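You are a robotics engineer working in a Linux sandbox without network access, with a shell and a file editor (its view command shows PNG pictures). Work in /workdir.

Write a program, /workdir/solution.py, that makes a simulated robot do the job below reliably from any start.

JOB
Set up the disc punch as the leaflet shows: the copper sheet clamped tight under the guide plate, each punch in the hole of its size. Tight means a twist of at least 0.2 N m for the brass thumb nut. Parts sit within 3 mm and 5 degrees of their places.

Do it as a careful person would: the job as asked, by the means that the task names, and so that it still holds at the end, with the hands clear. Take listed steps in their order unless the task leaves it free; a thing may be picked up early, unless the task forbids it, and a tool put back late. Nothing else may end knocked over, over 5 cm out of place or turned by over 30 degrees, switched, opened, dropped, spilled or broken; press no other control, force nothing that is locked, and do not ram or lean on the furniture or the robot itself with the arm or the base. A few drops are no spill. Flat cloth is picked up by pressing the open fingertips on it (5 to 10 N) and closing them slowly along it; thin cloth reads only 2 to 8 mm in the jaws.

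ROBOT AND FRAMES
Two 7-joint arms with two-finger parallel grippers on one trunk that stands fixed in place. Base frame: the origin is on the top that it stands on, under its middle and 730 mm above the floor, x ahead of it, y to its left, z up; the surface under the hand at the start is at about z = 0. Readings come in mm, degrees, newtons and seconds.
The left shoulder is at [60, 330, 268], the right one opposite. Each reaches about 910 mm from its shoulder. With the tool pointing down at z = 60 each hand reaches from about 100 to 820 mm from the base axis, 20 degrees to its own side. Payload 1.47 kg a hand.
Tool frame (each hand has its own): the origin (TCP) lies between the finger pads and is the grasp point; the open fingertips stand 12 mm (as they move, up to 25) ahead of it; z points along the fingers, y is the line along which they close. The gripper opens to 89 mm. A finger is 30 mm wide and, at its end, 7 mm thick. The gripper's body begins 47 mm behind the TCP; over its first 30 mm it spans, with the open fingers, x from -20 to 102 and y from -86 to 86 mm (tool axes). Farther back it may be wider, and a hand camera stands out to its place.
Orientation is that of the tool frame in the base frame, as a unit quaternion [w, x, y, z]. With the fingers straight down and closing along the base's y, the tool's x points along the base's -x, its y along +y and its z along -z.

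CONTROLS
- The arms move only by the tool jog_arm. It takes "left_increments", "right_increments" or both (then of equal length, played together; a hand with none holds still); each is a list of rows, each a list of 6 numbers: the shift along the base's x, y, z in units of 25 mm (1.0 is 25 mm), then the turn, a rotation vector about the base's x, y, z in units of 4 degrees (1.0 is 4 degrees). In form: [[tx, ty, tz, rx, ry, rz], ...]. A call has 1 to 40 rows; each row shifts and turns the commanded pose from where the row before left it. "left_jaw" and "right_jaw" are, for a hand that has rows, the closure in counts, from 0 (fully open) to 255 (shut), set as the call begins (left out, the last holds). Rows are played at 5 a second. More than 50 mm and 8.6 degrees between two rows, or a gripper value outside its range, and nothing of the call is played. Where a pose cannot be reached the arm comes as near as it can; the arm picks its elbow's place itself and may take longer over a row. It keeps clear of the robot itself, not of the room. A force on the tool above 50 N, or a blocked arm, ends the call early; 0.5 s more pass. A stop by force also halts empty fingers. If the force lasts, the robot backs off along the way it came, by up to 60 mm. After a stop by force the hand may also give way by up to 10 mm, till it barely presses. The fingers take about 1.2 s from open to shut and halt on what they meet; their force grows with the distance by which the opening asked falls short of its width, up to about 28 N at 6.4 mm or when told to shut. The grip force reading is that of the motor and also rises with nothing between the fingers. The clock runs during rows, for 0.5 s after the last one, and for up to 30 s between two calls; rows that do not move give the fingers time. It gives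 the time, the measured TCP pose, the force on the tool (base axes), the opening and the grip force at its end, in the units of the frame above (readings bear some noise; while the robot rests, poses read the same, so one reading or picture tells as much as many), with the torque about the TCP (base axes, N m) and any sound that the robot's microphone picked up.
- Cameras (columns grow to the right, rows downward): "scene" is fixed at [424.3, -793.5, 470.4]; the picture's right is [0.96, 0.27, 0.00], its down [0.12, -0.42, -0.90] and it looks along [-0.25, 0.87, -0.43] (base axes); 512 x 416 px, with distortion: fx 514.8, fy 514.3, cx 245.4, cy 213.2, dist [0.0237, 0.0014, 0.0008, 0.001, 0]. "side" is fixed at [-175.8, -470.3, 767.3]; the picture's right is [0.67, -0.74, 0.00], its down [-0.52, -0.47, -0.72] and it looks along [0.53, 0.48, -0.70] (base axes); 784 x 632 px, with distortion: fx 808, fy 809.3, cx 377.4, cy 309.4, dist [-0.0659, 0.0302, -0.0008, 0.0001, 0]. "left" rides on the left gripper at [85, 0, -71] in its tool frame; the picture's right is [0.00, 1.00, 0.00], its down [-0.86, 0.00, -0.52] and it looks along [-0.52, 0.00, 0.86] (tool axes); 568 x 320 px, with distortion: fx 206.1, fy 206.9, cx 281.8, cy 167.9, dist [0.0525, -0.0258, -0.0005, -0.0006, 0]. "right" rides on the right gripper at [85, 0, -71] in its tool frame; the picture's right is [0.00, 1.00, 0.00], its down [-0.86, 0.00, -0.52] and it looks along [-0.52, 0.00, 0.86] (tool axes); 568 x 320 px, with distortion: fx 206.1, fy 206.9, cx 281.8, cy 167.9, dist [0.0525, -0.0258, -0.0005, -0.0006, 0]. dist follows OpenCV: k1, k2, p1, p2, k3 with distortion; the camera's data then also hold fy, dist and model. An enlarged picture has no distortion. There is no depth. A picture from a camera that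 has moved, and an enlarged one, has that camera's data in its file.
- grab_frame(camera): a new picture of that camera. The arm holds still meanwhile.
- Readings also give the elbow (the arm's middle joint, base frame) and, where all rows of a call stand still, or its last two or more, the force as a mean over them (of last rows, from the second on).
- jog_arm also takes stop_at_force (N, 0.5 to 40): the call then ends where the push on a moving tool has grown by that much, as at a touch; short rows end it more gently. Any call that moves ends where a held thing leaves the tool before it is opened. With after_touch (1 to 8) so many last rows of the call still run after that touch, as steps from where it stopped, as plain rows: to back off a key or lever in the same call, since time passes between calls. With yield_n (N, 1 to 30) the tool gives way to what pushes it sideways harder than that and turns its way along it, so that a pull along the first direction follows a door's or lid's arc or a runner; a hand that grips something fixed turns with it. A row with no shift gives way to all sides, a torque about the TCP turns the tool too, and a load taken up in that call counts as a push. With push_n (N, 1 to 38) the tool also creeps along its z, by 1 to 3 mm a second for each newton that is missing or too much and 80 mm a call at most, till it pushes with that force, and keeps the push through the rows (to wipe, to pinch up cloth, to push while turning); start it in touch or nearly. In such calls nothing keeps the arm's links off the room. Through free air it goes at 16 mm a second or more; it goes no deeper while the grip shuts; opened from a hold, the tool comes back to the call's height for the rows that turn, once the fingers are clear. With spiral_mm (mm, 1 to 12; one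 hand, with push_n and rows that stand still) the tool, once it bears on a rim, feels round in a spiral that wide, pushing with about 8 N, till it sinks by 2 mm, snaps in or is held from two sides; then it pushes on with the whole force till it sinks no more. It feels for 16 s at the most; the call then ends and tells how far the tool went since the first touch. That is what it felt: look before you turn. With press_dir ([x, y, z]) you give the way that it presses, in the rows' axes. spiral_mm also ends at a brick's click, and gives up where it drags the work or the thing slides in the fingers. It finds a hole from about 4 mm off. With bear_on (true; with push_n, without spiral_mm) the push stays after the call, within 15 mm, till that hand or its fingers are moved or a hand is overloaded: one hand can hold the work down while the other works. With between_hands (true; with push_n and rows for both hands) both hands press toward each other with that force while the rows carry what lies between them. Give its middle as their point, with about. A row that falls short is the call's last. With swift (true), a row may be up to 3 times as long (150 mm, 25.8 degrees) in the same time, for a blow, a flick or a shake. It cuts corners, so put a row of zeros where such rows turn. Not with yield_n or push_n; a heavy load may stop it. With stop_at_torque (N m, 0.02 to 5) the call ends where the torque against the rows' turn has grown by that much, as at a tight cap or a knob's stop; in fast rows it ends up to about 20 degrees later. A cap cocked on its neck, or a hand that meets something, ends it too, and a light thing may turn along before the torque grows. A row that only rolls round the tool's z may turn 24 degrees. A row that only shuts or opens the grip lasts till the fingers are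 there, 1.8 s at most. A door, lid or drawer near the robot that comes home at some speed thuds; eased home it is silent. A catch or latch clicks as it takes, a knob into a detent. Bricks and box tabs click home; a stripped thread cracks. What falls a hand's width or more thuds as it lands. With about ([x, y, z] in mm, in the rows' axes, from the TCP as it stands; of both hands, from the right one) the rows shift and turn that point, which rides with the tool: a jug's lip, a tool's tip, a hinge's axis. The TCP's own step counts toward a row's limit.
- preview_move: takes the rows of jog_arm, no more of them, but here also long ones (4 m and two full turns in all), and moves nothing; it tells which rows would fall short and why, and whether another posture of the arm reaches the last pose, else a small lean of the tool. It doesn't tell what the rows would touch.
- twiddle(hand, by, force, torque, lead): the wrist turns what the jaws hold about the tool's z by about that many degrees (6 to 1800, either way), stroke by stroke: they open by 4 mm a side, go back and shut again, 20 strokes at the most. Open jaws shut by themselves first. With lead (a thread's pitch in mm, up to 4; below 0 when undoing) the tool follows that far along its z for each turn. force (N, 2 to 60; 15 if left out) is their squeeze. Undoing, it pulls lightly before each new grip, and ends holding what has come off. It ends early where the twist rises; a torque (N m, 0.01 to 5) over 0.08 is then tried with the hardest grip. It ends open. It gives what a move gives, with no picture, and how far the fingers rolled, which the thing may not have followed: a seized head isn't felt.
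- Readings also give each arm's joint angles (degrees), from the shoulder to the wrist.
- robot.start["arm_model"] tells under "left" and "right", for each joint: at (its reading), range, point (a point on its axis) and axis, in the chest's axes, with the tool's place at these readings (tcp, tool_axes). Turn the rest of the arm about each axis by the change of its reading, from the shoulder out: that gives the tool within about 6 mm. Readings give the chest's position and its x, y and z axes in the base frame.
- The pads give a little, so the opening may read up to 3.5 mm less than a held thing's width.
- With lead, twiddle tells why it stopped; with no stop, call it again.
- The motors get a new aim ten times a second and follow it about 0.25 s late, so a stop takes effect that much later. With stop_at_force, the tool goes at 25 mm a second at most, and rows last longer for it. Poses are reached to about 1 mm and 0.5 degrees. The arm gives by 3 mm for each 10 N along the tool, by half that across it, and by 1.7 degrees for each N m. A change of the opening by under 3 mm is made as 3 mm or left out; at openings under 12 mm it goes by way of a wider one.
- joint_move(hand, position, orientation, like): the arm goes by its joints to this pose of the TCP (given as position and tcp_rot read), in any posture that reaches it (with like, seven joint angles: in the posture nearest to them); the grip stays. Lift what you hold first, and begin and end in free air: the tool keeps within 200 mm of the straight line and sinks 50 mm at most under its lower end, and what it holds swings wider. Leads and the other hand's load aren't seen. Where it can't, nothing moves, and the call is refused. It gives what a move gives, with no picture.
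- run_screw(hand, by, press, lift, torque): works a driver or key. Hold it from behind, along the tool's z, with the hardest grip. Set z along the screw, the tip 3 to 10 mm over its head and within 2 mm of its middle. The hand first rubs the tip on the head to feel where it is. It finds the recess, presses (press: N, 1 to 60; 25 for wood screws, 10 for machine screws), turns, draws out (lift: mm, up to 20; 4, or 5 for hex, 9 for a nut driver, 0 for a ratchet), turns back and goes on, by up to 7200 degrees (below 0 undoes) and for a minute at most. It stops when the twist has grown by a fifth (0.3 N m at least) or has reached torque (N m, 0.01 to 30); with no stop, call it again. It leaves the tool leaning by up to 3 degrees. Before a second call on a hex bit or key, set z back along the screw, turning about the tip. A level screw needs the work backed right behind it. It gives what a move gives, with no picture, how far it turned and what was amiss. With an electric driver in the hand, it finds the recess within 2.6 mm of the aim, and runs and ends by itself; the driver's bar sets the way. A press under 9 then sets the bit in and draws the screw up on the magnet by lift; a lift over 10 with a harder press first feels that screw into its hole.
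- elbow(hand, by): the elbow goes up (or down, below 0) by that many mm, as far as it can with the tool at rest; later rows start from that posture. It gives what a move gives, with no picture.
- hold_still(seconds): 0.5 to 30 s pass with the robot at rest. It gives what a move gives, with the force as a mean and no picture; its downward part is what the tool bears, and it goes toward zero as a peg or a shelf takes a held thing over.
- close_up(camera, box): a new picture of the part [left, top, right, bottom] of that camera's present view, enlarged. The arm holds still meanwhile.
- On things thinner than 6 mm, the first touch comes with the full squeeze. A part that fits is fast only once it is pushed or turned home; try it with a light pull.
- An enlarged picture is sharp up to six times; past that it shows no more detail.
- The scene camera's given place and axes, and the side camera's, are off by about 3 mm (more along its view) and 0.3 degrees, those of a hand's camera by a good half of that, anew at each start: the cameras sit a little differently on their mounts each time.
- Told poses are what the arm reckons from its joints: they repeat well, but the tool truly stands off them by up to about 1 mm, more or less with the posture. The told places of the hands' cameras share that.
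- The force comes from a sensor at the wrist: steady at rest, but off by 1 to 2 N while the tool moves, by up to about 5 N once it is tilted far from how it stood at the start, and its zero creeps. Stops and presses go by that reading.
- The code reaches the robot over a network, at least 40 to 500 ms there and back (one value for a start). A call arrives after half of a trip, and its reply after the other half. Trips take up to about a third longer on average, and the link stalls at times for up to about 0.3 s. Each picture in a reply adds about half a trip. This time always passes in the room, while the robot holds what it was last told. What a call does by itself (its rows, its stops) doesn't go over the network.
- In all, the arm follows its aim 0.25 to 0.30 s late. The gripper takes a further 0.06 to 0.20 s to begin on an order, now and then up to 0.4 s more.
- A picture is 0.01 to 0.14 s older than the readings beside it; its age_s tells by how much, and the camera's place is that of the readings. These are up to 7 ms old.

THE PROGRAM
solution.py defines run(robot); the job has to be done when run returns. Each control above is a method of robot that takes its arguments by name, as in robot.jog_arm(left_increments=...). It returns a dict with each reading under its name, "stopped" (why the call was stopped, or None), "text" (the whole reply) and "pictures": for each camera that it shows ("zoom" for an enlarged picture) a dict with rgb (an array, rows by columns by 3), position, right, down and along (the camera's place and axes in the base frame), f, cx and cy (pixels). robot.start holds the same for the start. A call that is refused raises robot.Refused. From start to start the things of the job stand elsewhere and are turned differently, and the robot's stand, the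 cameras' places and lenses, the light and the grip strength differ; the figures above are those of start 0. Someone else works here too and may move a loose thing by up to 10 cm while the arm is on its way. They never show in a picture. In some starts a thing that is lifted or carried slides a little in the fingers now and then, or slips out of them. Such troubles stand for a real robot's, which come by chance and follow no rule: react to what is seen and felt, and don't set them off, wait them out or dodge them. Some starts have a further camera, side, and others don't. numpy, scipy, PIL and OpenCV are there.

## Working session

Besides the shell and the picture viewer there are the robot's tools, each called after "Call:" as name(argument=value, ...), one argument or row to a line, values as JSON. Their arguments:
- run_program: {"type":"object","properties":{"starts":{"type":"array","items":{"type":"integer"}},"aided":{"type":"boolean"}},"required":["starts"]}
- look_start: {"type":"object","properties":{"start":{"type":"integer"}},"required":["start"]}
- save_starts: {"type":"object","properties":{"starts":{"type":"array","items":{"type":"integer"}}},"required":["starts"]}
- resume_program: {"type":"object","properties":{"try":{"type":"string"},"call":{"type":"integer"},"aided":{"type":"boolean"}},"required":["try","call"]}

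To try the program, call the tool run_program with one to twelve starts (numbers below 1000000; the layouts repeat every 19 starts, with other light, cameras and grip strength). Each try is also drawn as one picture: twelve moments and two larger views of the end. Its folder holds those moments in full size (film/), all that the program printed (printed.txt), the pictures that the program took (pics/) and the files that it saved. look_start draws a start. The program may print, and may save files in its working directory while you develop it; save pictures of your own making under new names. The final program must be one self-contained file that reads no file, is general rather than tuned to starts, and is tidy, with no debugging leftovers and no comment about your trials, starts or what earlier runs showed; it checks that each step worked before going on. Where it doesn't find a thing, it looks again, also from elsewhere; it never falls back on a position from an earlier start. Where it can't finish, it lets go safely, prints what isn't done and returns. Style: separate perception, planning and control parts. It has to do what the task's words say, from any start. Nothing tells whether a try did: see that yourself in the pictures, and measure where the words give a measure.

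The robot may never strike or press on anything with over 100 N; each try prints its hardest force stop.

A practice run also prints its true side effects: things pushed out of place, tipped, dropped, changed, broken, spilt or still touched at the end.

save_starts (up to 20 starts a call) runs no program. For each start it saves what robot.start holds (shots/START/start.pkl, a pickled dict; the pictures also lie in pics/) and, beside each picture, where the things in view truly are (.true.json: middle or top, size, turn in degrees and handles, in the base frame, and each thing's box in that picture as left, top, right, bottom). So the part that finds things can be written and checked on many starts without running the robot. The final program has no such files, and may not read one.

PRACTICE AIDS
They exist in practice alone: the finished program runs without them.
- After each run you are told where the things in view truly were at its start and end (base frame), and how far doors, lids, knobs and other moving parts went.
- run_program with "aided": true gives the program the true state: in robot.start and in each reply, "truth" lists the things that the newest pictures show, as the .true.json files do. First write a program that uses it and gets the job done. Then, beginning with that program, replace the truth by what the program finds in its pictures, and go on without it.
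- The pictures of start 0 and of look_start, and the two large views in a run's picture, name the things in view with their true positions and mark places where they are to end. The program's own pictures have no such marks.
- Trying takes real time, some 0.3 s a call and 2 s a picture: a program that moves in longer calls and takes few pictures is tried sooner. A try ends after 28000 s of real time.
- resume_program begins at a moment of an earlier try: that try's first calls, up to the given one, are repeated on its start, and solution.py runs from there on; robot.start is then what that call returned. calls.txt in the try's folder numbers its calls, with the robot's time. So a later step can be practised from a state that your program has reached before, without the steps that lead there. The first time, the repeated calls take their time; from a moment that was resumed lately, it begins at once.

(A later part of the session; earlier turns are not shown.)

```bash
cd /workdir && head -c 5000 runs/056_start28/trace.txt; echo; echo ......; head -c 5000 runs/056_start30/trace.txt
```

```text
[52|90] calibrate right die [417.6 -48.8  26. ] yaw-90.2 tilt0.0 q0.67 mount[ 0.5  0.5 -1.1]
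[64|120]   elbow {} [442.2, -43.2, 151.2] 88.8   
[67|128] calibrate left die [417.7 -48.   26. ] yaw-89.7 tilt0.0 q0.67 mount[-1.8  0.7  0.9]
[67|128] count_parts #0 coppe:0.93 guide:0.88 thumb:0.82 thumb:0.81 16 mm:0.77 12 mm:0.77 19 mm:0.76 25 mm:0.73 22 mm:0.73 14 mm:0.70 10 mm:0.68 missing []
[68|136] INSTALL copper sheet
[77|150] identify #1 [269.1 149.6  17. ] -> copper sheet [270.2 151.5  17.1] yaw112.8 tilt0.0 q0.89 err[-0.8 -0.5 -0.4] ttilt0
[81|156] follow_up #2 d[ 0.1  0.6 -0.3] q0.86 err[-0.7  0.1 -0.7] ttilt0
[85|163] grip True left copper sheet [270.7 152.3  30.5] h113 p0 w58.0 f4.3
[88|168] SABOTAGE copper sheet route 9/16 [361.7  39.2 108.2] h99 p0
Setback: sabotage.
[127|229] count_parts #3 coppe:0.91 guide:0.88 thumb:0.83 thumb:0.81 16 mm:0.76 19 mm:0.76 12 mm:0.76 25 mm:0.74 22 mm:0.73 14 mm:0.70 10 mm:0.69 missing []
[128|234] INSTALL copper sheet
[137|245] identify #4 [359.   30.9  17. ] -> copper sheet [359.   32.1   5.9] yaw79.1 tilt9.4 q0.92 err[-0.9 -1.   0.4] ttilt10
[147|277] touch gap 8.0 [-0.2, -0.1, 1.4] was [-0.1, -0.2, 0.3] stopped in row 11 (lef
[148|280]   jog_arm {} [318.6, 51.1, 29.7] 0.0   
[149|282] drag copper sheet [334.2  56.8   5.9] yaw79.1 tilt9.4 q0.92 [310.3  45.2  82.5] h45 p-35
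[158|293] identify #5 [334.2  56.8   5.9] -> copper sheet [341.2  50.5   1. ] yaw79.3 tilt0.0 q0.84 err[-0.8 -0.5 -0.5] ttilt0
[163|308] touch gap 8.4 [-0.1, -0.2, 0.2] was [-0.1, 0.3, -0.3] stopped in row 10 (lef
[164|311]   jog_arm {} [322.8, 15.4, 29.8] 0.0   
[165|313] drag copper sheet [341.2  15.5   1. ] yaw79.3 tilt0.0 q0.84 [313.2  16.   83.1] h0 p-35
[174|325] identify #6 [341.2  15.5   1. ] -> copper sheet [342.   17.9   1. ] yaw79.4 tilt0.0 q0.86 err[-1.  -0.1 -0.5] ttilt0
[178|332] follow_up #7 d[0.3 0.1 0.2] q0.72 err[-0.  -0.1 -0.3] ttilt0
[181|339] grip True left thumb nut [282.4 -27.   27.5] h159 p0 w26.0 f27.8
[185|345] grip_seen #8 [-0.5  0.  10.3] d[0.1 0.2 0.1] turn-0.0 q0.80 err[-0.2 -0.2  0.3] ttilt1
[187|350] touch gap 7.2 [0.1, -0.2, -0.1] was [-0.2, -0.1, 0.1] stopped in row 12 (lef
[189|353] set_down thumb nut [197.5  -8.4  17.1] yaw105.0 tilt0.2 q0.00
[198|364] identify #9 [342.   17.9   1. ] -> copper sheet [342.1  18.    1. ] yaw79.4 tilt0.0 q0.84 err[-0.9  0.  -0.5] ttilt0
[203|378] touch gap 8.5 [0.0, 0.0, 0.6] was [-0.2, -0.1, -0.3] stopped in row 11 (lef
[204|381]   jog_arm {} [296.9, 25.5, 29.0] 0.0   
[205|383] drag copper sheet [307.1  18.    1. ] yaw79.4 tilt0.0 q0.84 [294.6  38.1  81. ] h90 p45
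[214|394] identify #10 [307.1  18.    1. ] -> copper sheet [310.9  17.2   1. ] yaw79.3 tilt0.0 q0.84 err[-1.1  0.2 -0.5] ttilt0
[223|418] follow_up #11 d[ 0.7 -0.9 -0.2] q0.84 err[-0.4 -0.7 -0.7] ttilt0
[227|431] touch gap 5.9 [0.2, 0.5, 0.6] was [0.1, 0.0, 1.4] stopped in row 3 (righ
[228|433]   jog_arm {} [312.6, 15.9, 20.4] 63.2   
[229|436]   jog_arm {} [312.5, 17.2, 22.3] 56.1   
[230|437] grip False right copper sheet [311.9  16.4  20.4] h-102 p-0 w63.2 f0.0
[230|437] take_hold FAILED right [310.9  17.2  23.9] h-101 p-0 at [311.9  16.4  20.4] h-102 p-0
[239|461] follow_up #12 d[ 0.9  0.3 -0.2] q0.81 err[-0.2  0.5 -0.7] ttilt0
[244|475] touch gap 5.6 [-0.2, -0.2, 0.4] was [-0.4, 0.3, 1.0] stopped in row 3 (left
[245|477]   jog_arm {} [313.4, 17.0, 20.1] 64.0   
[246|480]   jog_arm {} [314.3, 16.7, 22.0] 56.5   
[247|482] grip False left copper sheet [312.5  17.5  20.2] h79 p-0 w63.6 f0.3
[247|482] take_hold FAILED left [310.9  17.2  23.9] h79 p-0 at [312.5  17.5  20.2] h79 p-0
[252|492] follow_up #13 d[ 3.3 -0.7 -0.2] q0.89 err[ 0.2 -0.5 -0.7] ttilt0
[255|505] touch gap 6.0 [0.4, -0.1, 0.6] was [0.1, 0.2, 0.1] stopped in row 40 (lef
[256|507]   jog_arm {} [314.6, 16.4, 20.3] 64.0   
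[257|510]   jog_arm {} [314.4, 16.0, 22.9] 55.6   
[258|511] grip False left copper sheet [314.5  16.   20.7] h-100 p-0 w63.6 f0.1
[258|511] take_hold FAILED left [310.9  17.2  23.9] h-101 p-0 at [314.5  16.   20.7] h-100 p-0
[268|535] follow_up #14 d[ 3.6 -0.5 -0.6] q0.82 err[-0.5 -0.3 -1.1] ttilt0
[274|551] touch gap 5.9 [0.5, 0.4, 1.0] was [0.2, 0.5, 0.2] stopped in row 40 (rig
[275|553]   jog_arm {} [314.8, 17.3, 20.0] 63.6   
[276|556]   jog_arm {} [315.3, 17.6, 21.9] 56.5   
[277|557] grip False right copper sheet [315.1  16.7  20.1] h79 p0 w63.2 f0.0
[277|557] take_hold FAILED right [310.9  17.2  23.9] h79 p-0 at [315.1  16.7  20.1] h79 p0
[279|562]   elbow {} [314.4, 16.8, 74.1] 63.2   
[288|592] touch gap 8.4 [0.0, -0.1, 0.5] was [0.0, -0.1, 0.1] stopped in row 11 (lef
[289|595]   jog_arm {} [266.3, 24.8, 28.9] 0.0   
[290|596] drag copper sheet [275.9  17.2   1. ] yaw79.3 tilt0.0 q0.84 [264.4  37.3  81. ] h91 p45
[299|607] identify #15 [275.9  17.2   1. ] -> copper sheet [283.8  15.7   1. ] yaw79.7 tilt0.0 q0.82 err[-0.2 -0.3 -0.5] ttilt0
[308|633] follow_up #16 d[ 0.4 -0.8 -0.1] q0.76 err[ 0.2 -1.2 -0.6] ttilt0
[314|648] touch gap 5.7 [0.5, 0.4, 0.7] was [0.6, 0.4, 0.2] sto
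......
[51|83] calibrate right die [268.1 -48.5  26. ] yaw-89.8 tilt0.0 q0.94 mount[-1.3 -0.1  2.8]
[52|85]   elbow {} [259.0, -24.5, 150.3] 88.9   
[65|118] calibrate left die [268.6 -48.5  26. ] yaw-89.7 tilt0.0 q0.94 mount[ 0.3 -0.2 -0.4]
[65|118] count_parts #0 coppe:0.96 guide:0.89 thumb:0.83 thumb:0.81 19 mm:0.77 14 mm:0.76 12 mm:0.75 22 mm:0.75 16 mm:0.74 10 mm:0.73 25 mm:0.72 missing []
[66|126] INSTALL copper sheet
[75|139] identify #1 [162.2 173.2  17. ] -> copper sheet [161.9 173.4  17. ] yaw98.3 tilt0.0 q0.82 err[-0.1 -0.6 -0.5] ttilt0
[79|146] follow_up #2 d[-0.   0.9 -0.1] q0.92 err[-0.1  0.3 -0.6] ttilt0
[85|155] grip True left copper sheet [162.5 172.5  33.7] h98 p-15 w58.0 f4.8
[88|159] SABOTAGE copper sheet route 8/16 [219.4  61.7 111. ] h95 p-15
Setback: sabotage.
[127|216] count_parts #3 coppe:0.90 guide:0.90 thumb:0.84 thumb:0.81 10 mm:0.76 14 mm:0.75 19 mm:0.74 16 mm:0.74 12 mm:0.73 22 mm:0.73 25 mm:0.72 missing []
[128|222] INSTALL copper sheet
[135|240]   elbow {} [179.5, 98.7, 291.3] 88.9   
[141|247] identify #4 [213.6  53.3  17. ] -> copper sheet [209.7  56.1   5.4] yaw88.2 tilt8.6 q0.80 err[-0.2 -0.9 -0.1] ttilt9
[150|271] follow_up #5 d[-0.3  0.7  0.5] q0.93 err[-0.5 -0.2  0.4] ttilt9
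[153|284] touch gap 5.2 [0.1, 0.1, 0.2] was [0.0, 0.1, 0.2] stopped in row 40 (rig
[154|285]   jog_arm {} [210.1, 68.8, 20.4] 63.7   
[155|288]   jog_arm {} [210.0, 69.0, 23.1] 55.4 the held thing left the tool; the commanded pose is now the   
[156|289] grip False right copper sheet [209.8  68.9  22.9] h-92 p0 w62.6 f0.0
[156|289] take_hold FAILED right [210.1  68.1  23.9] h-92 p-0 at [209.8  68.9  22.9] h-92 p0
[165|312] follow_up #6 d[-2.2  1.3  0. ] q0.98 err[ 0.5  0.4 -0.1] ttilt9
[169|325] touch gap 5.7 [-0.2, 1.1, 1.0] was [-0.1, 1.2, 0.1] stopped in row 40 (lef
[170|327]   jog_arm {} [208.1, 69.2, 20.2] 64.1   
[171|328]   jog_arm {} [209.3, 68.6, 22.5] 56.2 the held thing left the tool; the commanded pose is now the   
[172|329] grip False left copper sheet [209.2  68.7  22.5] h89 p-0 w63.4 f0.0
[172|329] take_hold FAILED left [210.1  68.1  23.9] h88 p-0 at [209.2  68.7  22.5] h89 p-0
[177|340] follow_up #7 d[-0.9  0.5  0.2] q0.94 err[ 0.8 -0.5  0.1] ttilt9
[184|356] touch gap 5.7 [-0.6, 1.5, 1.7] was [-0.3, 1.8, 2.2] stopped in row 3 (left
[185|358]   jog_arm {} [209.6, 68.3, 20.5] 63.7   
[186|360]   jog_arm {} [210.2, 67.8, 22.2] 56.5   
[187|362] grip False left copper sheet [209.2  67.9  20.5] h-91 p-0 w63.4 f0.0
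[187|362] take_hold FAILED left [210.1  68.1  23.9] h-92 p-0 at [209.2  67.9  20.5] h-91 p-0
[189|365]   elbow {} [209.4, 68.7, 74.9] 63.4   
[197|387] follow_up #8 d[-0.8  0.4  0.3] q0.98 err[-0.1  0.4  0.2] ttilt9
[204|403] touch gap 5.1 [-0.2, -0.5, 1.3] was [0.1, -0.5, 1.8] stopped in row 3 (righ
[205|405]   jog_arm {} [209.2, 68.5, 20.1] 63.4   
[206|408]   jog_arm {} [209.9, 69.0, 21.8] 56.9   
[206|408] grip True right copper sheet [209.9  69.   21.8] h89 p0 w56.9 f3.2
Setback: the copper sheet left the fingers.
[209|412]   elbow {} [207.9, 67.8, 92.4] 55.1   
[214|425]   elbow {} [263.9, -474.7, 330.6] 88.9   
[247|473] count_parts #9 coppe:0.90 guide:0.89 thumb:0.84 thumb:0.81 19 mm:0.77 16 mm:0.74 14 mm:0.73 25 mm:0.72 10 mm:0.72 12 mm:0.72 22 mm:0.65 missing []
[248|478] INSTALL copper sheet
[257|489] identify #10 [211.3  53.8  17. ] -> copper sheet [207.4  55.9   5.2] yaw88.8 tilt8.2 q0.86 err[ 0.5 -0.1 -0.3] ttilt9
[261|495] follow_up #11 d[0.2 0.4 0. ] q0.96 err[ 0.7  0.3 -0.3] ttilt9
[268|511] touch gap 5.8 [-0.6, 0.6, 0.4] was [-0.4, 0.8, 0.8] stopped in row 2 (left
[269|513]   jog_arm {} [208.6, 68.8, 20.5] 63.4   
[270|515]   jog_arm {} [209.0, 67.7, 21.9] 56.5   
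[271|517] grip False left copper sheet [208.8  67.7  20.3] h89 p0 w63.7 f0.5
[271|517] take_hold FAILED left [207.7  67.9  23.9] h89 p0 at [208.8  67.7  20.3] h89 p0
[280|540] follow_up #12 d[0.4 0.  0.4] q0.91 err[-0.1 -0.1  0.1] ttilt9
[287|556] touch gap 5.5 [-0.3, 0.0, 0.6] was [-0.1, 0.2, 0.7] stopped in row 2 (righ
[288|558]   jog_arm {} [208.3, 67.5, 20.6] 63.4   
[289|560]   jog_arm {} [207.9, 68.3, 22.0] 56.9   
[289|560] grip True right copper sheet [207.9  68.3  22. ] h-91 p-0 w56.9 f3.1
Setback: the copper sheet left the fingers.
[328|619] count_parts #13 coppe:0.91 guide:0.90 thumb:0.82 thumb:0.82 19 mm:0.77 25 mm:0.75 10 mm:0.75 22 mm:0.74 12 mm:0.74 14 mm:0.74 16 mm:0.74 missing []
[329|624] INSTALL copper sheet
[338|635] identify #14 [211.3  51.2  17. ] -> copper sheet [206.5  55.3   5.3] yaw89.0 tilt8.1 q0.86 err[ 0.5 -0.7 -0.2] ttilt8
[342|641] follow_up #15 d[-0.   0.5 -0.2] q0.96 err[ 0.5 -0.2 -0.4] ttilt8
[348|656] touch gap 5.9 [-0.4, 0.7, -0.1] was [-0.2, 0.8, -0.2] stopped in row 40 (lef
[349|658]   jog_arm {} [206.9, 67.8, 20.1] 64.1   
[350|660]   jog_arm {} [206.7, 67.6, 22.5] 56.5 the held thing left the tool; the commanded pose is now the   
[351|661] grip False left copper sheet [206.6  67.7  21.4] h89 p0 w63.4 f0.2
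[351|661] take_hold FAILED left [206.7  67.3  23.9] h89 p-0 
```

```bash
cd /workdir && cat src/60_job.py
```

```text
@dataclass(frozen=True)
class Step:
    """A part, and where the middle of its top comes when it is put on, in the die's frame."""

    shape: object
    place: tuple


CLAMPED = SHEET.height + PLATE.height
NUT_ENTRY, NUT_TRAVEL = 8.2, 7.5
STEPS = (Step(SHEET, (0, 0, SHEET.height)),
         Step(PLATE, (0, 0, CLAMPED)),
         *(Step(NUT, (*at, CLAMPED + NUT.height + NUT_TRAVEL)) for at in STUDS),
         *(Step(PUNCHES[size], (*at, CLAMPED - PLATE.height + Punch.height)) for size, at in HOLES.items()))
PLATE_STEP = STEPS[1]
NUT_STEPS = tuple(step for step in STEPS if step.shape is NUT)
TIGHTENING_TORQUES = (0.3, 0.27, 0.24, 0.22)
SETBACKS_ALLOWED, CLEARINGS_ALLOWED = 14, 8


def field_of_view(shape):
    return shape.length / 2 + 20 if isinstance(shape, Slab) else shape.height / 2 + 28


class Job:
    def __init__(self, robot):
        self.arms = {hand: Arm(robot, hand) for hand in SHOULDERS}
        self.arm = self.arms["left"]
        self.scene = None
        self.die_seen_by = {}
        self.done = {}
        self.tight = False
        self.false_leads = []
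        self.failed_grasps = []
        self.spots_tried = []
        self.clearings = 0
        self.mishap = None

    # ---- Getting about

    def use(self, hand):
        """Makes a hand the working one; the other waits at its parking pose."""
        if hand != self.arm.hand:
            self.withdraw()
            self.arm = self.arms[hand]

    def withdraw(self):
        if length(origin(self.arm.tool) - origin(self.arm.park)) > 20:
            if self.travel(self.arm.park):
                self.arm.square_up()
            else:
                self.arm.rise(2 * PICK_HOVER)
                self.arm.stand_by()

    def travel(self, goal, then=(), opening=None, margin=0.0):
        """Goes to a pose if that, and the poses to come after it, can be reached."""
        arm = self.arm
        arm.raise_elbow()
        if self.scene:
            widest = max(arm.opening, opening or 0)
            route = plan_route(self.scene, arm.hand, arm.tool, goal, widest, arm.load)
        else:
            route = sweep(arm.hand, arm_coordinates(arm.hand, arm.tool), arm_coordinates(arm.hand, goal))
        return bool(route) and arm.reaches(route, then, margin) and arm.follow(route, opening=opening)

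    def go_to_station(self, station):
        """Goes to a lookout; from down at the table, by way of the parking pose if need be."""
        if self.travel(station, opening=FULL_OPENING):
            return True
        if self.arm.tool[2, 3] > station[2, 3] - 60:
            return False
        self.withdraw()
        return self.travel(station, opening=FULL_OPENING)

    def both_hands(self):
        for hand in sorted(self.arms, key=lambda hand: hand != self.arm.hand):
            self.use(hand)
            yield hand

    # ---- Looking

    def survey(self, attempt):
        """Views of the table. Later attempts also take in the part behind the shoulders."""
        return [self.arm.look_over_table(x) for hand in self.both_hands()
                for station in survey_stations(hand, attempt) if self.go_to_station(station)
                for x in ((300, 0) if attempt else (300,))]

    def get_bearings(self):
        for arm in self.arms.values():
            arm.stand_by()
        for attempt in range(3):
            views = self.survey(attempt)
            die = find_die(views)
            leaflet = find_leaflet(views, die) if die else None
            if leaflet is not None:
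                break
        else:
            raise Unfinished("the die and its leaflet can't be found")
        self.scene, self.mishap = Scene(die, leaflet), die.top
        for _ in self.both_hands():
            self.calibrate()
        self.count_parts(views)

    def calibrate(self):
        """Finds the die, and how the hand's camera truly sits, from views on three sides."""
        arm, die, views = self.arm, self.scene.die, []
        swing = bearing(die.top - SHOULDERS[arm.hand])
        for turn in sorted((60, 180, 300), key=lambda turn: abs(turn - 180 - 3 * arm.twist)):
            if self.travel(tool_pose(die.top + 25 * direction(swing + turn) + 125 * UP, swing + turn)):
                views.append(arm.look(die.top, 80))
        if len(views) < 2:
            raise Unfinished(f"the {arm.hand} hand doesn't get over the die")
        frame, error = find_mount_error(views, die)
        arm.camera.mount = arm.camera.mount @ error
        if agreement(views, DIE.outline, frame) < 0.6:
            raise Unfinished(f"the {arm.hand} camera doesn't show the die clearly")
        self.die_seen_by[arm.hand] = die.pose = frame

    def look_at(self, part):
        """A close view of a part from where the hand is."""
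        return self.arm.look(part.middle, field_of_view(part.shape) - 12).past(self.scene.screens(part))

    def views_of(self, point, radius):
        """Close views of a spot from three sides."""
        if abs(point[1] + 70) > 110:
            self.use("left" if point[1] > 0 else "right")
        return [self.arm.look(point, radius) for station in inspection_stations(self.arm.hand, point)
                if self.go_to_station(station)]

    def inspect(self, guess):
        """The part that a close look shows at a guess, or None if that is nothing new."""
        views = self.views_of(spot_of(guess), field_of_view(guess.shape) + 10)
        views = [view.past(self.scene.screens(guess)) for view in views]
        part = identify(views, guess, self.missing()) if len(views) > 1 else None
        return part if part and self.scene.is_new(part, guess) else None

    def missing(self):
        wanted = Counter(step.shape for step in STEPS if step not in self.done)
        return wanted - Counter(part.shape for part in self.scene.loose)

    def count_parts(self, views):
        """Lists the loose parts that a survey shows, and looks closer for those that it lacks."""
        scene = self.scene
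        last_seen, scene.loose = scene.loose, []
        for shape in (SHEET, PLATE):
            if shape in self.missing():
                guesses = slab_guesses(views, shape, [REST_BAR.height + shape.height])
                scene.loose += [guess for guess in guesses if guess.quality > 0.8 and scene.is_new(guess)][:1]
        for shape, heights in ((NUT, [13]), (PUNCHES[16], [53, 58])):
            guesses = itertools.islice(filter(scene.is_new, round_guesses(views, shape, heights)), 45)
            for part in ranked([identify_upright(views, guess) for guess in guesses]):
                if part.quality > SURE and part.shape in self.missing() and scene.is_new(part):
                    scene.loose.append(part)
        scene.note_holders()
        for shape in list(self.missing()):
            self.search_for(shape, [part for part in last_seen if part.shape == shape]
                            + self.suspects(views, shape))
        if not self.missing() and not self.false_leads:
            self.false_leads = [(kin(shape), spot_of(guess)) for shape in (NUT, PUNCHES[16])
                                for guess in self.suspects(views, shape) if scene.is_new(guess)]

    def search_for(self, shape, suspects):
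        """Looks closely at one suspect after the other. If none is certain, the likeliest is listed."""
        uncertain = []
        for guess in itertools.islice(filter(self.scene.is_new, suspects), 6):
            if shape not in self.missing():
                return
            part = self.inspect(guess)
            if part and part.quality > CERTAIN:
                self.scene.loose.append(part)
            else:
                self.false_leads.append(([shape], spot_of(guess)))
                uncertain += [part] if part and part.shape == shape else []
        if shape in self.missing():
            self.scene.loose += ranked(filter(self.scene.is_new, uncertain))[:1]

    def suspects(self, views, shape):
        """Places where a part may lie that has fallen: those that are new, low and in the open first."""
        if isinstance(shape, Slab):
            return slab_guesses(views, shape, shape.height + np.arange(0, 50, 9))
        scene, solids = self.scene, self.scene.obstacles()
        lookalikes = scene.tall_things() + [part.solid for part in scene.loose + scene.fitted
                                            if part.shape in kin(shape)]

        def doubt(guess):
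            spot = spot_of(guess)
            old = any(shape in shapes and length((spot - other) * [1, 1, 0.4]) < 12
                      for shapes, other in self.false_leads)
            buried = min(solid.distance(spot) for solid in solids) < 2
            return (0.4 * old + 0.2 * buried + 0.3 * share_in_line(views, spot, lookalikes)
                    + spot[2] / 300 + length(spot - self.mishap) / 1200 - guess.quality)

        fallen = sorted(round_guesses(views, shape, np.arange(3, 100, 5.0)), key=doubt)
        if shape is NUT:
            return fallen
        on_their_caps = sorted(round_guesses(views, shape, np.arange(20, 100, 5.0), UPSIDE_DOWN), key=doubt)
        return fallen[:3] + [guess for guess in on_their_caps if abs(guess.bottom) < 12][:2] + fallen[3:]

    def locate(self, step):
        """A loose part for a step, as it lies now."""
        for attempt in range(4):
            if attempt:
                self.count_parts(self.survey(attempt))
            guesses = [part for part in self.scene.loose if part.shape == step.shape]
            if guesses:
                guess = min(guesses, key=lambda part: length(part.top - origin(self.seat(step))))
                part = self.inspect(guess)
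                self.scene.loose.remove(guess)
                if part:
                    self.scene.loose.append(part)
                    if part.shape == step.shape:
                        return part
                self.mishap = guess.top
        raise Unfinished(f"the {step.shape.name} can't be found")

    def check_work(self):
        """Looks at all that has been put on, and takes back the steps whose parts are out of place."""
        views = self.views_of(self.scene.die.top + 25 * UP, field_of_view(DIE))
        correction = inverse(self.seat_error(views))
        for step, part in list(self.done.items()):
            if step.shape is SHEET and PLATE_STEP in self.done:
                continue
            seen = seen_again([view.past(self.scene.screens(part)) for view in views], part)
            if not (seen and self.is_seated(Part(step.shape, correction @ seen.pose), step)):
                self.scene.fitted.remove(self.done.pop(step))
                self.scene.loose.append(seen or part)

    # ---- Handling

    def seat(self, step):
        return self.die_seen_by[self.arm.hand] @ pose(step.place)

    def is_seated(self, part, step):
        offset = inverse(self.seat(step)) @ part.pose
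        turned = min(abs(wrapped(yaw_of(offset) - spin)) for spin in symmetries(part.shape))
        sunk = NUT_TRAVEL if part.shape is NUT else 0
        return (length(origin(offset)[:2]) < 2.2 and -4 - sunk < offset[2, 3] < 2.5
                and tilt_of(offset) < 4 and (turned < 3 or not isinstance(part.shape, Slab)))

    def approaches(self, part, step):
        """Goes over one grasp in reach after the other, first those unlike the ones that failed."""
        for margin, since in ((7, 0), (3, len(self.failed_grasps))):
            for hand, grasp, opening in itertools.islice(plan_picks(self.scene, part, self.seat(step)), 120):
                if any(hand == other and alike(grasp, old) for other, old in self.failed_grasps[since:]):
                    continue
                self.use(hand)
                self.arm.set_opening(opening)
                if self.travel(above(grasp, PICK_HOVER), [above(grasp, PLACE_HOVER), grasp], margin=margin):
                    self.failed_grasps.append((hand, grasp))  # till it has lifted the part
                    yield grasp

    def take_hold(self, part, grasp):
        """From over a grasp, aims once more, goes down and grips. Tells whether that worked."""
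        arm, pinch = self.arm, is_pinch(part, grasp)
        seen = follow_up(self.look_at(part), part)
        if not seen:
            raise Setback(f"the {part.shape.name} is no longer where it was")
        if isinstance(part.shape, Slab) or tilt_of(part.pose) > 45:
            grasp = seen.pose @ inverse(part.pose) @ grasp
        else:
            grasp = shifted(grasp, seen.top - part.top)
        if not arm.settle(shifted(grasp, 28 * UP)):
            return False
        if pinch:
            arm.set_opening(SHEET.width + RELEASE_PLAY)
            arm.touch(shifted(grasp, -9 * UP), force=3, step=0.8)
        else:
            arm.touch(grasp, force=4, step=2.5)
        return arm.tool[2, 3] < grasp[2, 3] + 3 and arm.grip(Load.taken(seen, arm.tool), pinch)

    def pick(self, part, step):
        """Picks a part up. Tells whether the fingers can get at it at all."""
        for tries, grasp in enumerate(self.approaches(part, step), 1):
            if self.take_hold(part, grasp):
                self.scene.loose.remove(part)
                self.arm.rise(PLACE_HOVER, step=8)
                self.failed_grasps.pop()
                return True
            self.arm.rise(PICK_HOVER)
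            if tries == 5:
                raise Setback(f"the fingers get no hold on the {part.shape.name}")
        return False

    def make_room(self, part):
        """Draws a part that the fingers can't get at into the open, or moves a neighbour aside."""
        self.clearings += 1
        ways = (self.drag, self.move_neighbour) if self.clearings % 3 else (self.move_neighbour, self.drag)
        if self.clearings > CLEARINGS_ALLOWED or not any(way(part) for way in ways):
            raise Unfinished(f"neither hand can get at the {part.shape.name}")

    def move_neighbour(self, part):
        """Puts the nearest loose part on a free spot. Tells whether there was one to take."""
        gaps = {other: other.solid.distance(part.middle) for other in self.scene.loose if other is not part}
        for other in sorted(gaps, key=gaps.get):
            step = next(step for step in STEPS if step.shape == other.shape)
            if gaps[other] < 110 and self.pick(other, step):
                self.set_down()
                return True
        return False

    def drag(self, part):
        """Presses a corner of the shut fingers on a part and pulls. Tells whether they could get there."""
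        for hand, tool, shift in plan_drags(self.scene, part)[:20]:
            self.use(hand)
            arm = self.arm
            arm.set_opening(0)
            if self.travel(above(tool, PICK_HOVER), [tool, shifted(tool, shift)]):
                arm.move([shifted(tool, 10 * UP)], step=8)
                arm.touch(shifted(tool, -8 * UP), force=4)
                if part.shape is PLATE:
                    arm.touch(shifted(arm.tool, shift), force=20, step=3)
                else:
                    arm.press(6, [shifted(arm.tool, shift)], step=3)
                arm.rise(PICK_HOVER)
                part.pose = shifted(part.pose, shift)
                return True
        return False

    def check_grip(self):
        """Sees how the load lies in the fingers now. Tells whether it has slid."""
        arm, load = self.arm, self.arm.load
        if load.by_its_ends:
            return False
        seen = grip_seen(self.look_at(load.at(arm.tool)), load.shape, load.grip)
        change, load.grip = inverse(load.grip) @ seen.pose, shifted(seen.pose, (0, -seen.pose[1, 3], 0))
        return length(origin(change)) > 2.5 or length(turn_of(change)) > 2

    def bring(self, choices):
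        """Carries the load over the first tool pose in reach. Gives that pose, or None."""
        arm = self.arm
        for _ in range(4):
            for tool in itertools.islice(choices(), 13):
                rise = PLACE_HOVER + (10 if isinstance(arm.load.shape, Slab) else 0)
                if self.travel(shifted(tool, rise * UP), [tool]):
                    break
            else:
                return None
            target = tool @ arm.load.grip
            if not self.check_grip():
                break
        return target @ inverse(arm.load.grip)

    def set_down(self):
        arm = self.arm
        tool = self.bring(lambda: plan_set_downs(self.scene, arm.hand, arm.load, self.spots_tried[-3:]))
        if tool is None:
            raise Unfinished(f"there is no room to put the {arm.load.shape.name} down")
        arm.move([shifted(tool, 12 * UP)], step=8)
        arm.touch(shifted(tool, -8 * UP), force=3)
        self.scene.loose.append(arm.load.at(arm.tool))
        self.spots_tried.append(self.scene.loose[-1].top)
        arm.release()
        arm.rise(PICK_HOVER)

    def lower_into_seat(self, seat):
        """Lowers the load onto its seat, feeling for the hole or stud. Tells whether it got there."""
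        arm, shape = self.arm, self.arm.load.shape
        entry = STUD_HEIGHT if isinstance(shape, Slab) else NUT_ENTRY if shape is NUT else PLATE.height
        home = min(entry - 4, 6)

        def offset():
            return arm.load.at(arm.tool).top - origin(seat)

        if not arm.settle(shifted(seat, (entry + 6) * UP) @ inverse(arm.load.grip)):
            return False
        arm.touch(shifted(arm.tool, -(offset()[2] + 4) * UP), force=3 if shape is SHEET else 7)
        if offset()[2] > 3:
            self.check_grip()
        if shape is not SHEET and 1.8 < offset()[2] < entry - 2.5:
            arm.press(10, rest=10, yield_n=2)
        for _ in range(2):
            if shape is not SHEET and home < offset()[2] < entry + 3:
                arm.press(10, rest=3, spiral_mm=4)
        return -6 < offset()[2] < home and length(offset()[:2]) < 5

    def seat_error(self, views, screens=()):
        """How far off the die shows in these views."""
        work = Part(DIE, self.die_seen_by[self.arm.hand])
        if PLATE_STEP in self.done:
            work = Part(PLATE, self.seat(PLATE_STEP))
        screens = [*screens, *(part.solid for part in self.scene.fitted + self.scene.loose
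                               if part.top[2] > work.top[2] + 3 or work.shape is DIE)]
        return work_error([view.past(screens) for view in views], work)

    def put_on(self, step):
        """Puts the load in its place. Tells whether this grip allowed it."""
        arm = self.arm

        def choices():
            return (tool for _, tool in
                    placements(self.scene, arm.hand, arm.load, self.seat(step), symmetries(step.shape)))

        for _ in range(3):
            tool = self.bring(choices)
            if tool is None:
                return False
            view = arm.look(origin(self.seat(PLATE_STEP)), 62)
            screens = [arm.load.at(arm.tool).solid, *finger_solids(arm.tool, arm.opening)]
            if self.lower_into_seat(self.seat_error([view], screens) @ tool @ arm.load.grip):
                arm.release()
                arm.rise(PICK_HOVER)
                return True
            arm.move([shifted(arm.tool, 20 * UP)], step=5)
        return False

    def sits_right(self, part, step):
        """Whether a part shows where it is thought to be, and that is its place."""
        seen = seen_again([self.look_at(part)], part)
        return bool(seen) and self.is_seated(seen, step)

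    def install(self, step):
        for _ in range(9):
            part = self.locate(step)
            if self.is_seated(part, step):
                self.scene.loose.remove(part)
                break
            hides_sheet = self.lies_on_sheet(part)
            if not self.pick(part, step):
                self.make_room(part)
                continue
            if not hides_sheet and self.put_on(step):
                part = Part(step.shape, self.seat(step))
                if not self.sits_right(part, step):
                    self.scene.loose.append(part)  # so that the search for it begins there
                    raise Setback(f"the {step.shape.name} doesn't show in its place")
                break
            self.set_down()
            if hides_sheet:
                raise Setback("the guide plate may have shifted the sheet")
        else:
            raise Setback(f"no grip on the {step.shape.name} lets it be put in its place")
        self.done[step] = part
        self.scene.fitted.append(part)

    def lies_on_sheet(self, part):
        over_die = part.solid.distance(self.scene.die.top) < 50 and part.top[2] > DIE.height
        return part.shape is PLATE and over_die

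    # ---- The nuts

    def turn_nut(self, step, **limit):
        """Turns a nut till the twist rises. Gives the reason for the stop and the nut's height."""
        arm, nut = self.arm, self.done[step]
        top = np.r_[origin(self.seat(step))[:2], nut.top[2]]
        grasp = grip_pose(top, top[2] - 10.8, NUT.width, bearing(SHOULDERS[arm.hand] - top), 0)
        if not self.travel(above(grasp, 25), [grasp], NUT.width + 12):
            raise Setback("the nut on the stud is out of reach")
        if not arm.settle(above(grasp, 16)) or arm.touch(shifted(arm.tool, -16 * UP), force=5, step=2.5):
            raise Setback("the fingers don't get down beside the nut")
        stop = next(filter(None, (arm.screw(**limit) for _ in range(1 if limit else 5))), "")
        arm.set_opening(NUT.width + 12)
        arm.rise(PICK_HOVER)
        arm.unwind()
        lowest = Part(NUT, shifted(self.seat(step), -NUT_TRAVEL * UP))
        seen = seen_again([self.look_at(nut)], lowest)
        if not (seen and self.is_seated(seen, step)):
            return stop, False
        nut.pose = seen.pose
        return stop, nut.top[2] < lowest.top[2] + 1.5

    def tighten(self):
        """Runs both nuts down onto the plate, then tightens them in turn and the first once more."""
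        for step in NUT_STEPS:
            if not any(self.turn_nut(step)[1] for _ in range(3)):
                raise Setback("a nut doesn't run down its stud")
        for step in (*NUT_STEPS, NUT_STEPS[0]):
            results = (self.turn_nut(step, torque=torque) for torque in TIGHTENING_TORQUES)
            if not any(down and "torque asked for" in stop for stop, down in results):
                raise Setback("a nut doesn't get tight")
        self.tight = True

    # ---- The whole job

    def work(self):
        self.get_bearings()
        for setbacks in range(SETBACKS_ALLOWED):
            try:
                if setbacks:
                    self.recover()
                for step in STEPS:
                    if isinstance(step.shape, Punch) and not self.tight:
                        self.tighten()
                    if step not in self.done:
                        self.install(step)
                self.check_work()
                if not self.left_to_do():
                    return
            except Setback as setback:
                print(f"Setback: {setback}.")
                self.mishap = origin(self.arm.tool)
        raise Unfinished("there were too many setbacks")

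    def recover(self):
        """Frees the hand and finds out how things stand."""
        self.free_hand()
        self.count_parts(self.survey(0))
        if self.done and not any(map(self.lies_on_sheet, self.scene.loose)):
            self.check_work()

    def free_hand(self):
        self.arm.jog(way_up(self.arm.tool, PICK_HOVER), step=8)
        if self.arm.load:
            self.set_down()

    def left_to_do(self):
        return ([f"put on the {step.shape.name}" for step in STEPS if step not in self.done]
                + ([] if self.tight else ["tighten the nuts"]))


def run(robot):
    job = Job(robot)
    troubles = Setback, Unfinished, robot.Refused
    try:
        job.work()
        print("The disc punch is set up.")
    except troubles as reason:
        print(f"Stopped, since {reason}. Not done: {', '.join(job.left_to_do())}.")
        with suppress(*troubles):
            job.free_hand()
    with suppress(*troubles):
        job.withdraw()
```

```bash
cd /workdir && cat src/50_arm.py; ls dev | tr '\n' ' '
```

```text
# ======================================================================================
# Control
# ======================================================================================


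class Setback(Exception):
    """A step didn't work; a new look at the table and another go may mend it."""


class Unfinished(Exception):
    """The job can't be carried on."""


class Arm:
    """One arm with its gripper and camera."""

    def __init__(self, robot, hand):
        self.robot, self.hand = robot, hand
        self.camera = HandCamera()
        self.load, self.least_opening = None, 0.0
        self.park = arm_pose(hand, 300, 50 * SIDES[hand], 350)
        self.read(robot.start)

    def read(self, reply):
        """Takes in the readings of a reply and gives the reason for its stop, if any."""
        w, x, y, z = reply[f"{self.hand}_tcp_rot"]
        turn = Rotation.from_quat([x, y, z, w]).as_rotvec(degrees=True)
        self.tool = pose(reply[f"{self.hand}_position"], turn)
        self.opening = reply[f"{self.hand}_gripper_width"]
        self.twist = SIDES[self.hand] * reply[f"{self.hand}_joint angles"][6]
        self.elbow = np.array(reply[f"{self.hand}_elbow"])
        stop = reply["stopped"] or ""
        if self.load and ("left the tool" in stop or self.opening < self.least_opening):
            name, self.load = self.load.shape.name, None
            raise Setback(f"the {name} left the fingers")
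        return stop

    def rows(self, poses, step=np.inf, turn=np.inf):
        rows = []
        for start, end in zip([self.tool, *poses], poses):
            shift, spin = origin(end) - origin(start), turn_of(end @ inverse(start))
            count = int(max(length(shift) / step, length(spin) / turn)) + 1
            rows += [(np.r_[shift / 25, spin / 4] / count).tolist()] * count
        return rows

    def jog(self, poses, step=30.0, rest=0, opening=None, **options):
        """Moves through poses, then rests for so many rows. Gives the reason for a stop, if any."""
        if opening is not None:
            options[f"{self.hand}_jaw"] = int(np.clip(round(255 * (1 - opening / FULL_OPENING)), 0, 255))
        rows = self.rows(poses, step, 8.0) + [[0.0] * 6] * rest
        for first in range(0, len(rows), 40):
            options[f"{self.hand}_increments"] = rows[first:first + 40]
            stop = self.read(self.robot.jog_arm(**options))
            if stop:
                return stop
        return ""

    def move(self, poses, **options):
        """Moves through free air. Tells whether the last pose was reached."""
        stop = self.jog(poses, **options)
        if stop:
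            raise Setback(f"the {self.hand} hand was stopped: {stop}")
        return length(origin(self.tool) - origin(poses[-1])) < 4

    def follow(self, route, **options):
        """Goes along a route, and back again if it falls short. Tells whether it got to the end."""
        if self.move(route, rest=1, **options):
            return True
        reached = np.argmin([np.linalg.norm((tool - self.tool) * [100, 100, 100, 1]) for tool in route])
        self.move(route[max(reached - 1, 0)::-1])
        return False

    def reaches(self, route, then=(), margin=0.0):
        """Whether a route can be gone, and the poses after it, also if these are nearer by a margin."""
        inward = margin * direction(bearing(SHOULDERS[self.hand] - origin(route[-1])))
        spare = [shifted(tool, inward) for tool in (*then[::-1], route[-1]) if margin]
        rows = self.rows([*route[::-4][::-1], *then, *spare])
        return "fall short" not in self.robot.preview_move(**{f"{self.hand}_increments": rows})["text"]

    def settle(self, goal):
        """Creeps up on a pose as closely as the motors allow. Tells whether it is in reach."""
        for _ in range(4):
            if not self.move([goal], step=8, rest=1):
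                return False
            if length((origin(self.tool) - origin(goal))[:2]) < 0.3:
                break
        return True

    def touch(self, goal, force, step=1.2):
        """Goes slowly to a pose, or as far as the first touch. Tells whether it touched."""
        return bool(self.jog([goal], step=step, stop_at_force=force))

    def rise(self, height, step=12.0):
        self.move(way_up(self.tool, height), step=step)

    def set_opening(self, opening):
        if abs(opening - self.opening) > 1.5:
            self.jog([], rest=2 + int(abs(opening - self.opening) / 14), opening=opening)

    def press(self, force, poses=(), **options):
        """Bears down with a force, at rest or while moving through poses."""
        self.jog(poses, push_n=force, press_dir=[0, 0, -1], **options)

    def grip(self, load, pinch=False):
        """Closes the fingers, on the thin sheet only lightly. Tells whether they hold the load."""
        aim, give, loss = (load.width - 2.4, 1.45, 2.0) if load.shape is SHEET else (0, 1.7, 4.0)
        if pinch:
            self.press(6, rest=6, bear_on=True)
            self.press(6, rest=8, bear_on=True, opening=aim)
        else:
            self.set_opening(aim)
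        if -give < self.opening - load.width < 1.2:
            self.load, self.least_opening = load, load.width - loss
            return True
        self.set_opening(max(self.opening, load.width) + RELEASE_PLAY)
        return False

    def release(self):
        opening, self.load = self.load.width + RELEASE_PLAY, None
        self.jog([], rest=4, opening=opening)

    def screw(self, **limit):
        """Turns the nut between the fingers clockwise. Gives the reason for a stop, if any."""
        return self.read(self.robot.twiddle(hand=self.hand, by=1800, lead=THREAD_LEAD, **limit))

    def unwind(self):
        """Brings the wrist to the middle of its range."""
        self.move([self.tool @ level((0, 0, 0), turn) for turn in np.linspace(0, self.twist, 4)[1:]])

    def stand_by(self):
        """From wherever it starts, draws in above the table and then swings to its parking pose."""
        start = arm_coordinates(self.hand, self.tool)
        start[3] += 360 * round((180 + self.twist - start[3]) / 360)
        end = arm_coordinates(self.hand, self.park)
        drawn_in = np.array([end[0], start[1], end[2], start[3], 0, 0])
        self.move(sweep(self.hand, start, drawn_in) + sweep(self.hand, drawn_in, end), opening=FULL_OPENING)
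        self.square_up()

    def square_up(self):
        """At the parking pose, takes the posture with the elbow straight up."""
        x, y, z, w = Rotation.from_matrix(self.park[:3, :3]).as_quat().tolist()
        self.read(self.robot.joint_move(hand=self.hand, position=origin(self.park).tolist(),
                                        orientation=[w, x, y, z], like=[-50, -30, 0, 125, 0, 85, 0]))

    def raise_elbow(self):
        sag = Posture(self.hand, self.tool).elbow[2] - self.elbow[2]
        if sag > 30:
            self.read(self.robot.elbow(hand=self.hand, by=float(sag)))

    def view(self, box):
        picture = self.robot.close_up(camera=self.hand, box=box)["pictures"]["zoom"]
        tool = self.tool.copy()
        axes = np.array([picture["right"], picture["down"], picture["along"]]).T
        tool[:3, :3] = axes @ HandCamera.NOMINAL[:3, :3].T
        return View(picture, self.camera, tool)

    def look(self, point, radius):
        return self.view(self.camera.box_around(self.tool, point, radius))

    def look_over_table(self, x):
        """From a lookout, the strip of the table about x that the fingers don't hide."""
        middle = HandCamera.CENTRE[0] + SIDES[self.hand] * min(0.6 * (self.tool[0, 3] - x), 102)
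        return self.view([int(middle) - 178, 0, int(middle) + 178, 200])


_cfg.py _resume.py build.sh col.py doubt.py ev.py geo.py geo2.py harness.py lib0.py lint.py list_truth.py look1.py mkresume.py only_nuts.py only_slabs.py pr.sh sabot.py sabot_late.py solution_v037.txt solution_v048.txt solution_v051.txt solution_v053.txt sub.py survey0.py t_chain.py t_common.py t_fall.py t_flip.py t_follow.py t_grip.py t_id.py t_loop.py t_mount.py t_moved.py t_nut.py t_plan.py t_plan2.py t_probe.py t_punch.py t_rank.py t_rank2.py t_rank3.py t_rear.py t_reid.py t_sheet.py t_stale.py t_survey.py t_x.py tc.sh tile.py tr.sh tt.sh x1.py x_a.py x_b.py x_flat.py x_ped.py x_ramp.py x_reach.py x_room.py x_sheet.py x_torque.py 
```

```bash
cd /workdir && grep -A14 "identify #4" runs/056_start24/trace.txt | cut -c1-150; echo; grep -A22 "identify #4" runs/056_start27/trace.txt | cut -c1-150; echo; cat dev/x_flat.py | head -70; cat runs/055_start24/printed.txt | tail -40 | cut -c1-170
```

```text
[142|256] identify #4 [377.6  74.6  17. ] -> copper sheet [379.3  78.4  14.8] yaw91.8 tilt13.5 q0.89 err[-0.7  0.3 -0.7] ttilt14
[146|262] follow_up #5 d[-0.1  0.1  0.2] q0.79 err[-0.8  0.4 -0.4] ttilt14
[152|272] grip True left copper sheet [379.8  83.8  30.6] h92 p29 w58.0 f6.0
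[156|277] grip_seen #6 [-2.8  0.  16.1] d[-0.1  0.   0. ] turn0.0 q0.94 err[ 0.2  0.5 -0.3] ttilt1
[157|277] work_error #7 d[0. 0. 0.] 0.0
[159|285] lower_into_seat True [418.4 -46.9  43.3] h90 p16 off[ 0.5 -0.2 -0. ]
[162|289] seen_again #8 d[ 0.  -0.1  0.2] q0.80 experr[-0.2 -0.2 -0.5] ttilt0
[163|290] INSTALL guide plate
[172|303] identify #9 [395.4 227.8  27. ] -> guide plate [395.5 228.5  26.2] yaw-66.4 tilt0.0 q0.90 err[-0.5  0.5 -0.3] ttilt0
[176|308] follow_up #10 d[-0.4 -0.1 -0.2] q0.63 err[-0.9  0.5 -0.5] ttilt0
[182|319] grip True left guide plate [395.4 228.   39.1] h114 p0 w56.0 f27.9
[186|326] grip_seen #11 [-0.6  0.  13. ] d[-0.3  0.  -0.5] turn-0.0 q0.66 err[-0.3  0.  -0.8] ttilt0
[187|326] work_error #12 d[0. 0. 0.] 0.0
[192|337] touch gap 14.0 [0.2, -0.5, -5.5] was [0.1, -0.1, -6.2] stopped in row 24 (lef
[193|337] grip_seen #13 [-0.9  0.  12.5] d[-0.   0.1 -0.1] turn-0.0 q0.68 err[-0.3  0.6 -0.4] ttilt0

[139|238] identify #4 [275.3  70.5  17. ] -> copper sheet [274.5  71.8  15.3] yaw89.8 tilt14.0 q0.83 err[-0.5 -0.3 -1.2] ttilt15
[148|262] follow_up #5 d[0.3 0.  1.3] q0.79 err[-0.2 -0.3  0.1] ttilt15
[154|272] grip True right copper sheet [274.6  74.5  28.8] h-90 p-14 w58.0 f7.9
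[158|277] grip_seen #6 [ 0.5  0.  12.3] d[-0.1 -0.   1.3] turn-4.2 q0.88 err[0.2 0.3 0.2] ttilt4
[161|279] grip_seen #7 [ 0.4  0.  13.6] d[ 0.1 -0.1 -0.1] turn0.0 q0.92 err[-0.2 -0.   0.2] ttilt0
[162|279] work_error #8 d[0. 0. 0.] 0.0
[167|291] lower_into_seat True [317.4 -49.   40.1] h-90 p4 off[-0.2  0.8 -0.4]
[170|294] seen_again #9 d[0.  0.8 0.2] q0.94 experr[-0.3 -0.4 -0.5] ttilt0
[171|295] INSTALL guide plate
[183|320] identify #10 [308.6 206.7  27. ] -> guide plate [308.6 207.6  25.8] yaw-82.1 tilt0.0 q0.81 err[-0.4 -0.4 -0.7] ttilt0
[187|325] follow_up #11 d[ 0.5  0.7 -0. ] q0.58 err[ 0.1  0.3 -0.7] ttilt0
[190|333] grip True left guide plate [309.5 208.2  37.7] h98 p-0 w56.2 f28.1
[194|339] grip_seen #12 [-0.3  0.  11.8] d[ 0.3 -0.1 -0.6] turn0.0 q0.59 err[ 0.5  0.5 -0.3] ttilt0
[195|339] work_error #13 d[0. 0. 0.] 0.0
[199|350] lower_into_seat True [317.7 -48.3  49.1] h90 p-0 off[-0.3  0.3 -0.2]
[202|353] seen_again #14 d[ 0.1 -0.1 -0.5] q0.67 experr[-0.1  0.4 -0.5] ttilt0
Stopped, since test over. Not done: put on the thumb nut, put on the thumb nut, put on the 25 mm punch, put on the 22 mm punch, put on the 19 mm punch
cpu 15s


def _work(j):
    j.get_bearings(); step = STEPS[0]; part = j.locate(step)
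    for g in j.approaches(part, step):
        if abs(tool_angles(g)[1]) < 2: break
    a = j.arm; h = a.hand; rel = inverse(part.pose) @ g; rel[:2, 3] = 0
    def tz():
        a.look(part.top, 80); t = _truth(SHEET, part.top); return t and (t['centre'][2], t.get('tilt', 0))
    for press, sq in [(6, 2.4), (3, 2.4), (12, 2.4), (6, 4), (3, 4), (12, 4), (18, 3.2), (6, 5.5), (12, 5.5)]:
        seen = follow_up(j.look_at(part), part)
        if not seen: _b.print('lost'); break
        part.pose = shifted(seen.pose, (1 - seen.top[2]) * UP); g = part.pose @ rel
        a.set_opening(76); a.settle(shifted(g, 12 * UP)); a.set_opening(63)
        a.touch(shifted(g, -9 * UP), force=3, step=0.8)
        a.press(press, rest=6, bear_on=True); a.press(press, rest=8, bear_on=True, opening=58 - sq)
        r = _L['last']; s = f"P{press} s{sq} z{a.tool[2,3]:.1f} w{a.opening} f{r[h+'_grip_force']} Fz{r[h+'_wrist_force'][2]}"
        T = a.tool.copy(); st = a.jog([shifted(T, 8 * UP)], step=1.5, rest=2); s += f" -> w{a.opening} f{_L['last'][h+'_grip_force']} {tz()}"
        if not st:
            st = a.jog([shifted(T, 20 * UP), shifted(T, (10, 0, 20)), shifted(T, (0, 10, 20)), shifted(T, 20 * UP)], step=12, rest=8); s += f" -> w{a.opening} {tz()}"
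        _b.print(s, st[-25:])
        a.jog([shifted(T, 2.5 * UP)], step=5); a.set_opening(66); a.jog([above(T, PICK_HOVER)], step=12); a.set_opening(76)
Job.work = _work
P6 s2.4 z21.3 w57.2 f5.3 Fz5.8 -> w57.2 f4.5 (5.0, 180) -> w57.2 (21.0, 180) 
P3 s2.4 z21.4 w57.2 f3.0 Fz2.6 -> w57.2 f2.4 (7.0, 180) -> w57.2 (21.0, 180) 
P12 s2.4 z21.2 w57.6 f3.8 Fz12.4 -> w57.2 f3.0 (3.0, 180) -> w57.2 (21.0, 180) 
P6 s4 z21.3 w57.2 f8.0 Fz6.3 -> w57.2 f7.2 (6.0, 180) -> w57.2 (20.0, 180) 
P3 s4 z21.5 w57.2 f8.0 Fz3.0 -> w57.2 f7.3 (8.0, 180) -> w57.2 (21.0, 180) 
P12 s4 z21.1 w57.2 f10.0 Fz11.1 -> w57.2 f9.2 (2.0, 180) -> w57.2 (21.0, 180) 
P18 s3.2 z21.2 w57.2 f8.4 Fz18.5 -> w57.2 f6.0 (1.0, 180) -> w57.2 (21.0, 180) 
P6 s5.5 z21.5 w56.9 f13.1 Fz6.5 -> w56.9 f12.2 (5.0, 180) -> w56.9 (21.0, 180) 
P12 s5.5 z21.1 w57.2 f12.8 Fz11.5 -> w57.2 f11.8 (3.0, 180) -> w52.7 (1.0, 180) e is now the measured one
[166] The disc punch is set up.
[170] cpu 3s
```

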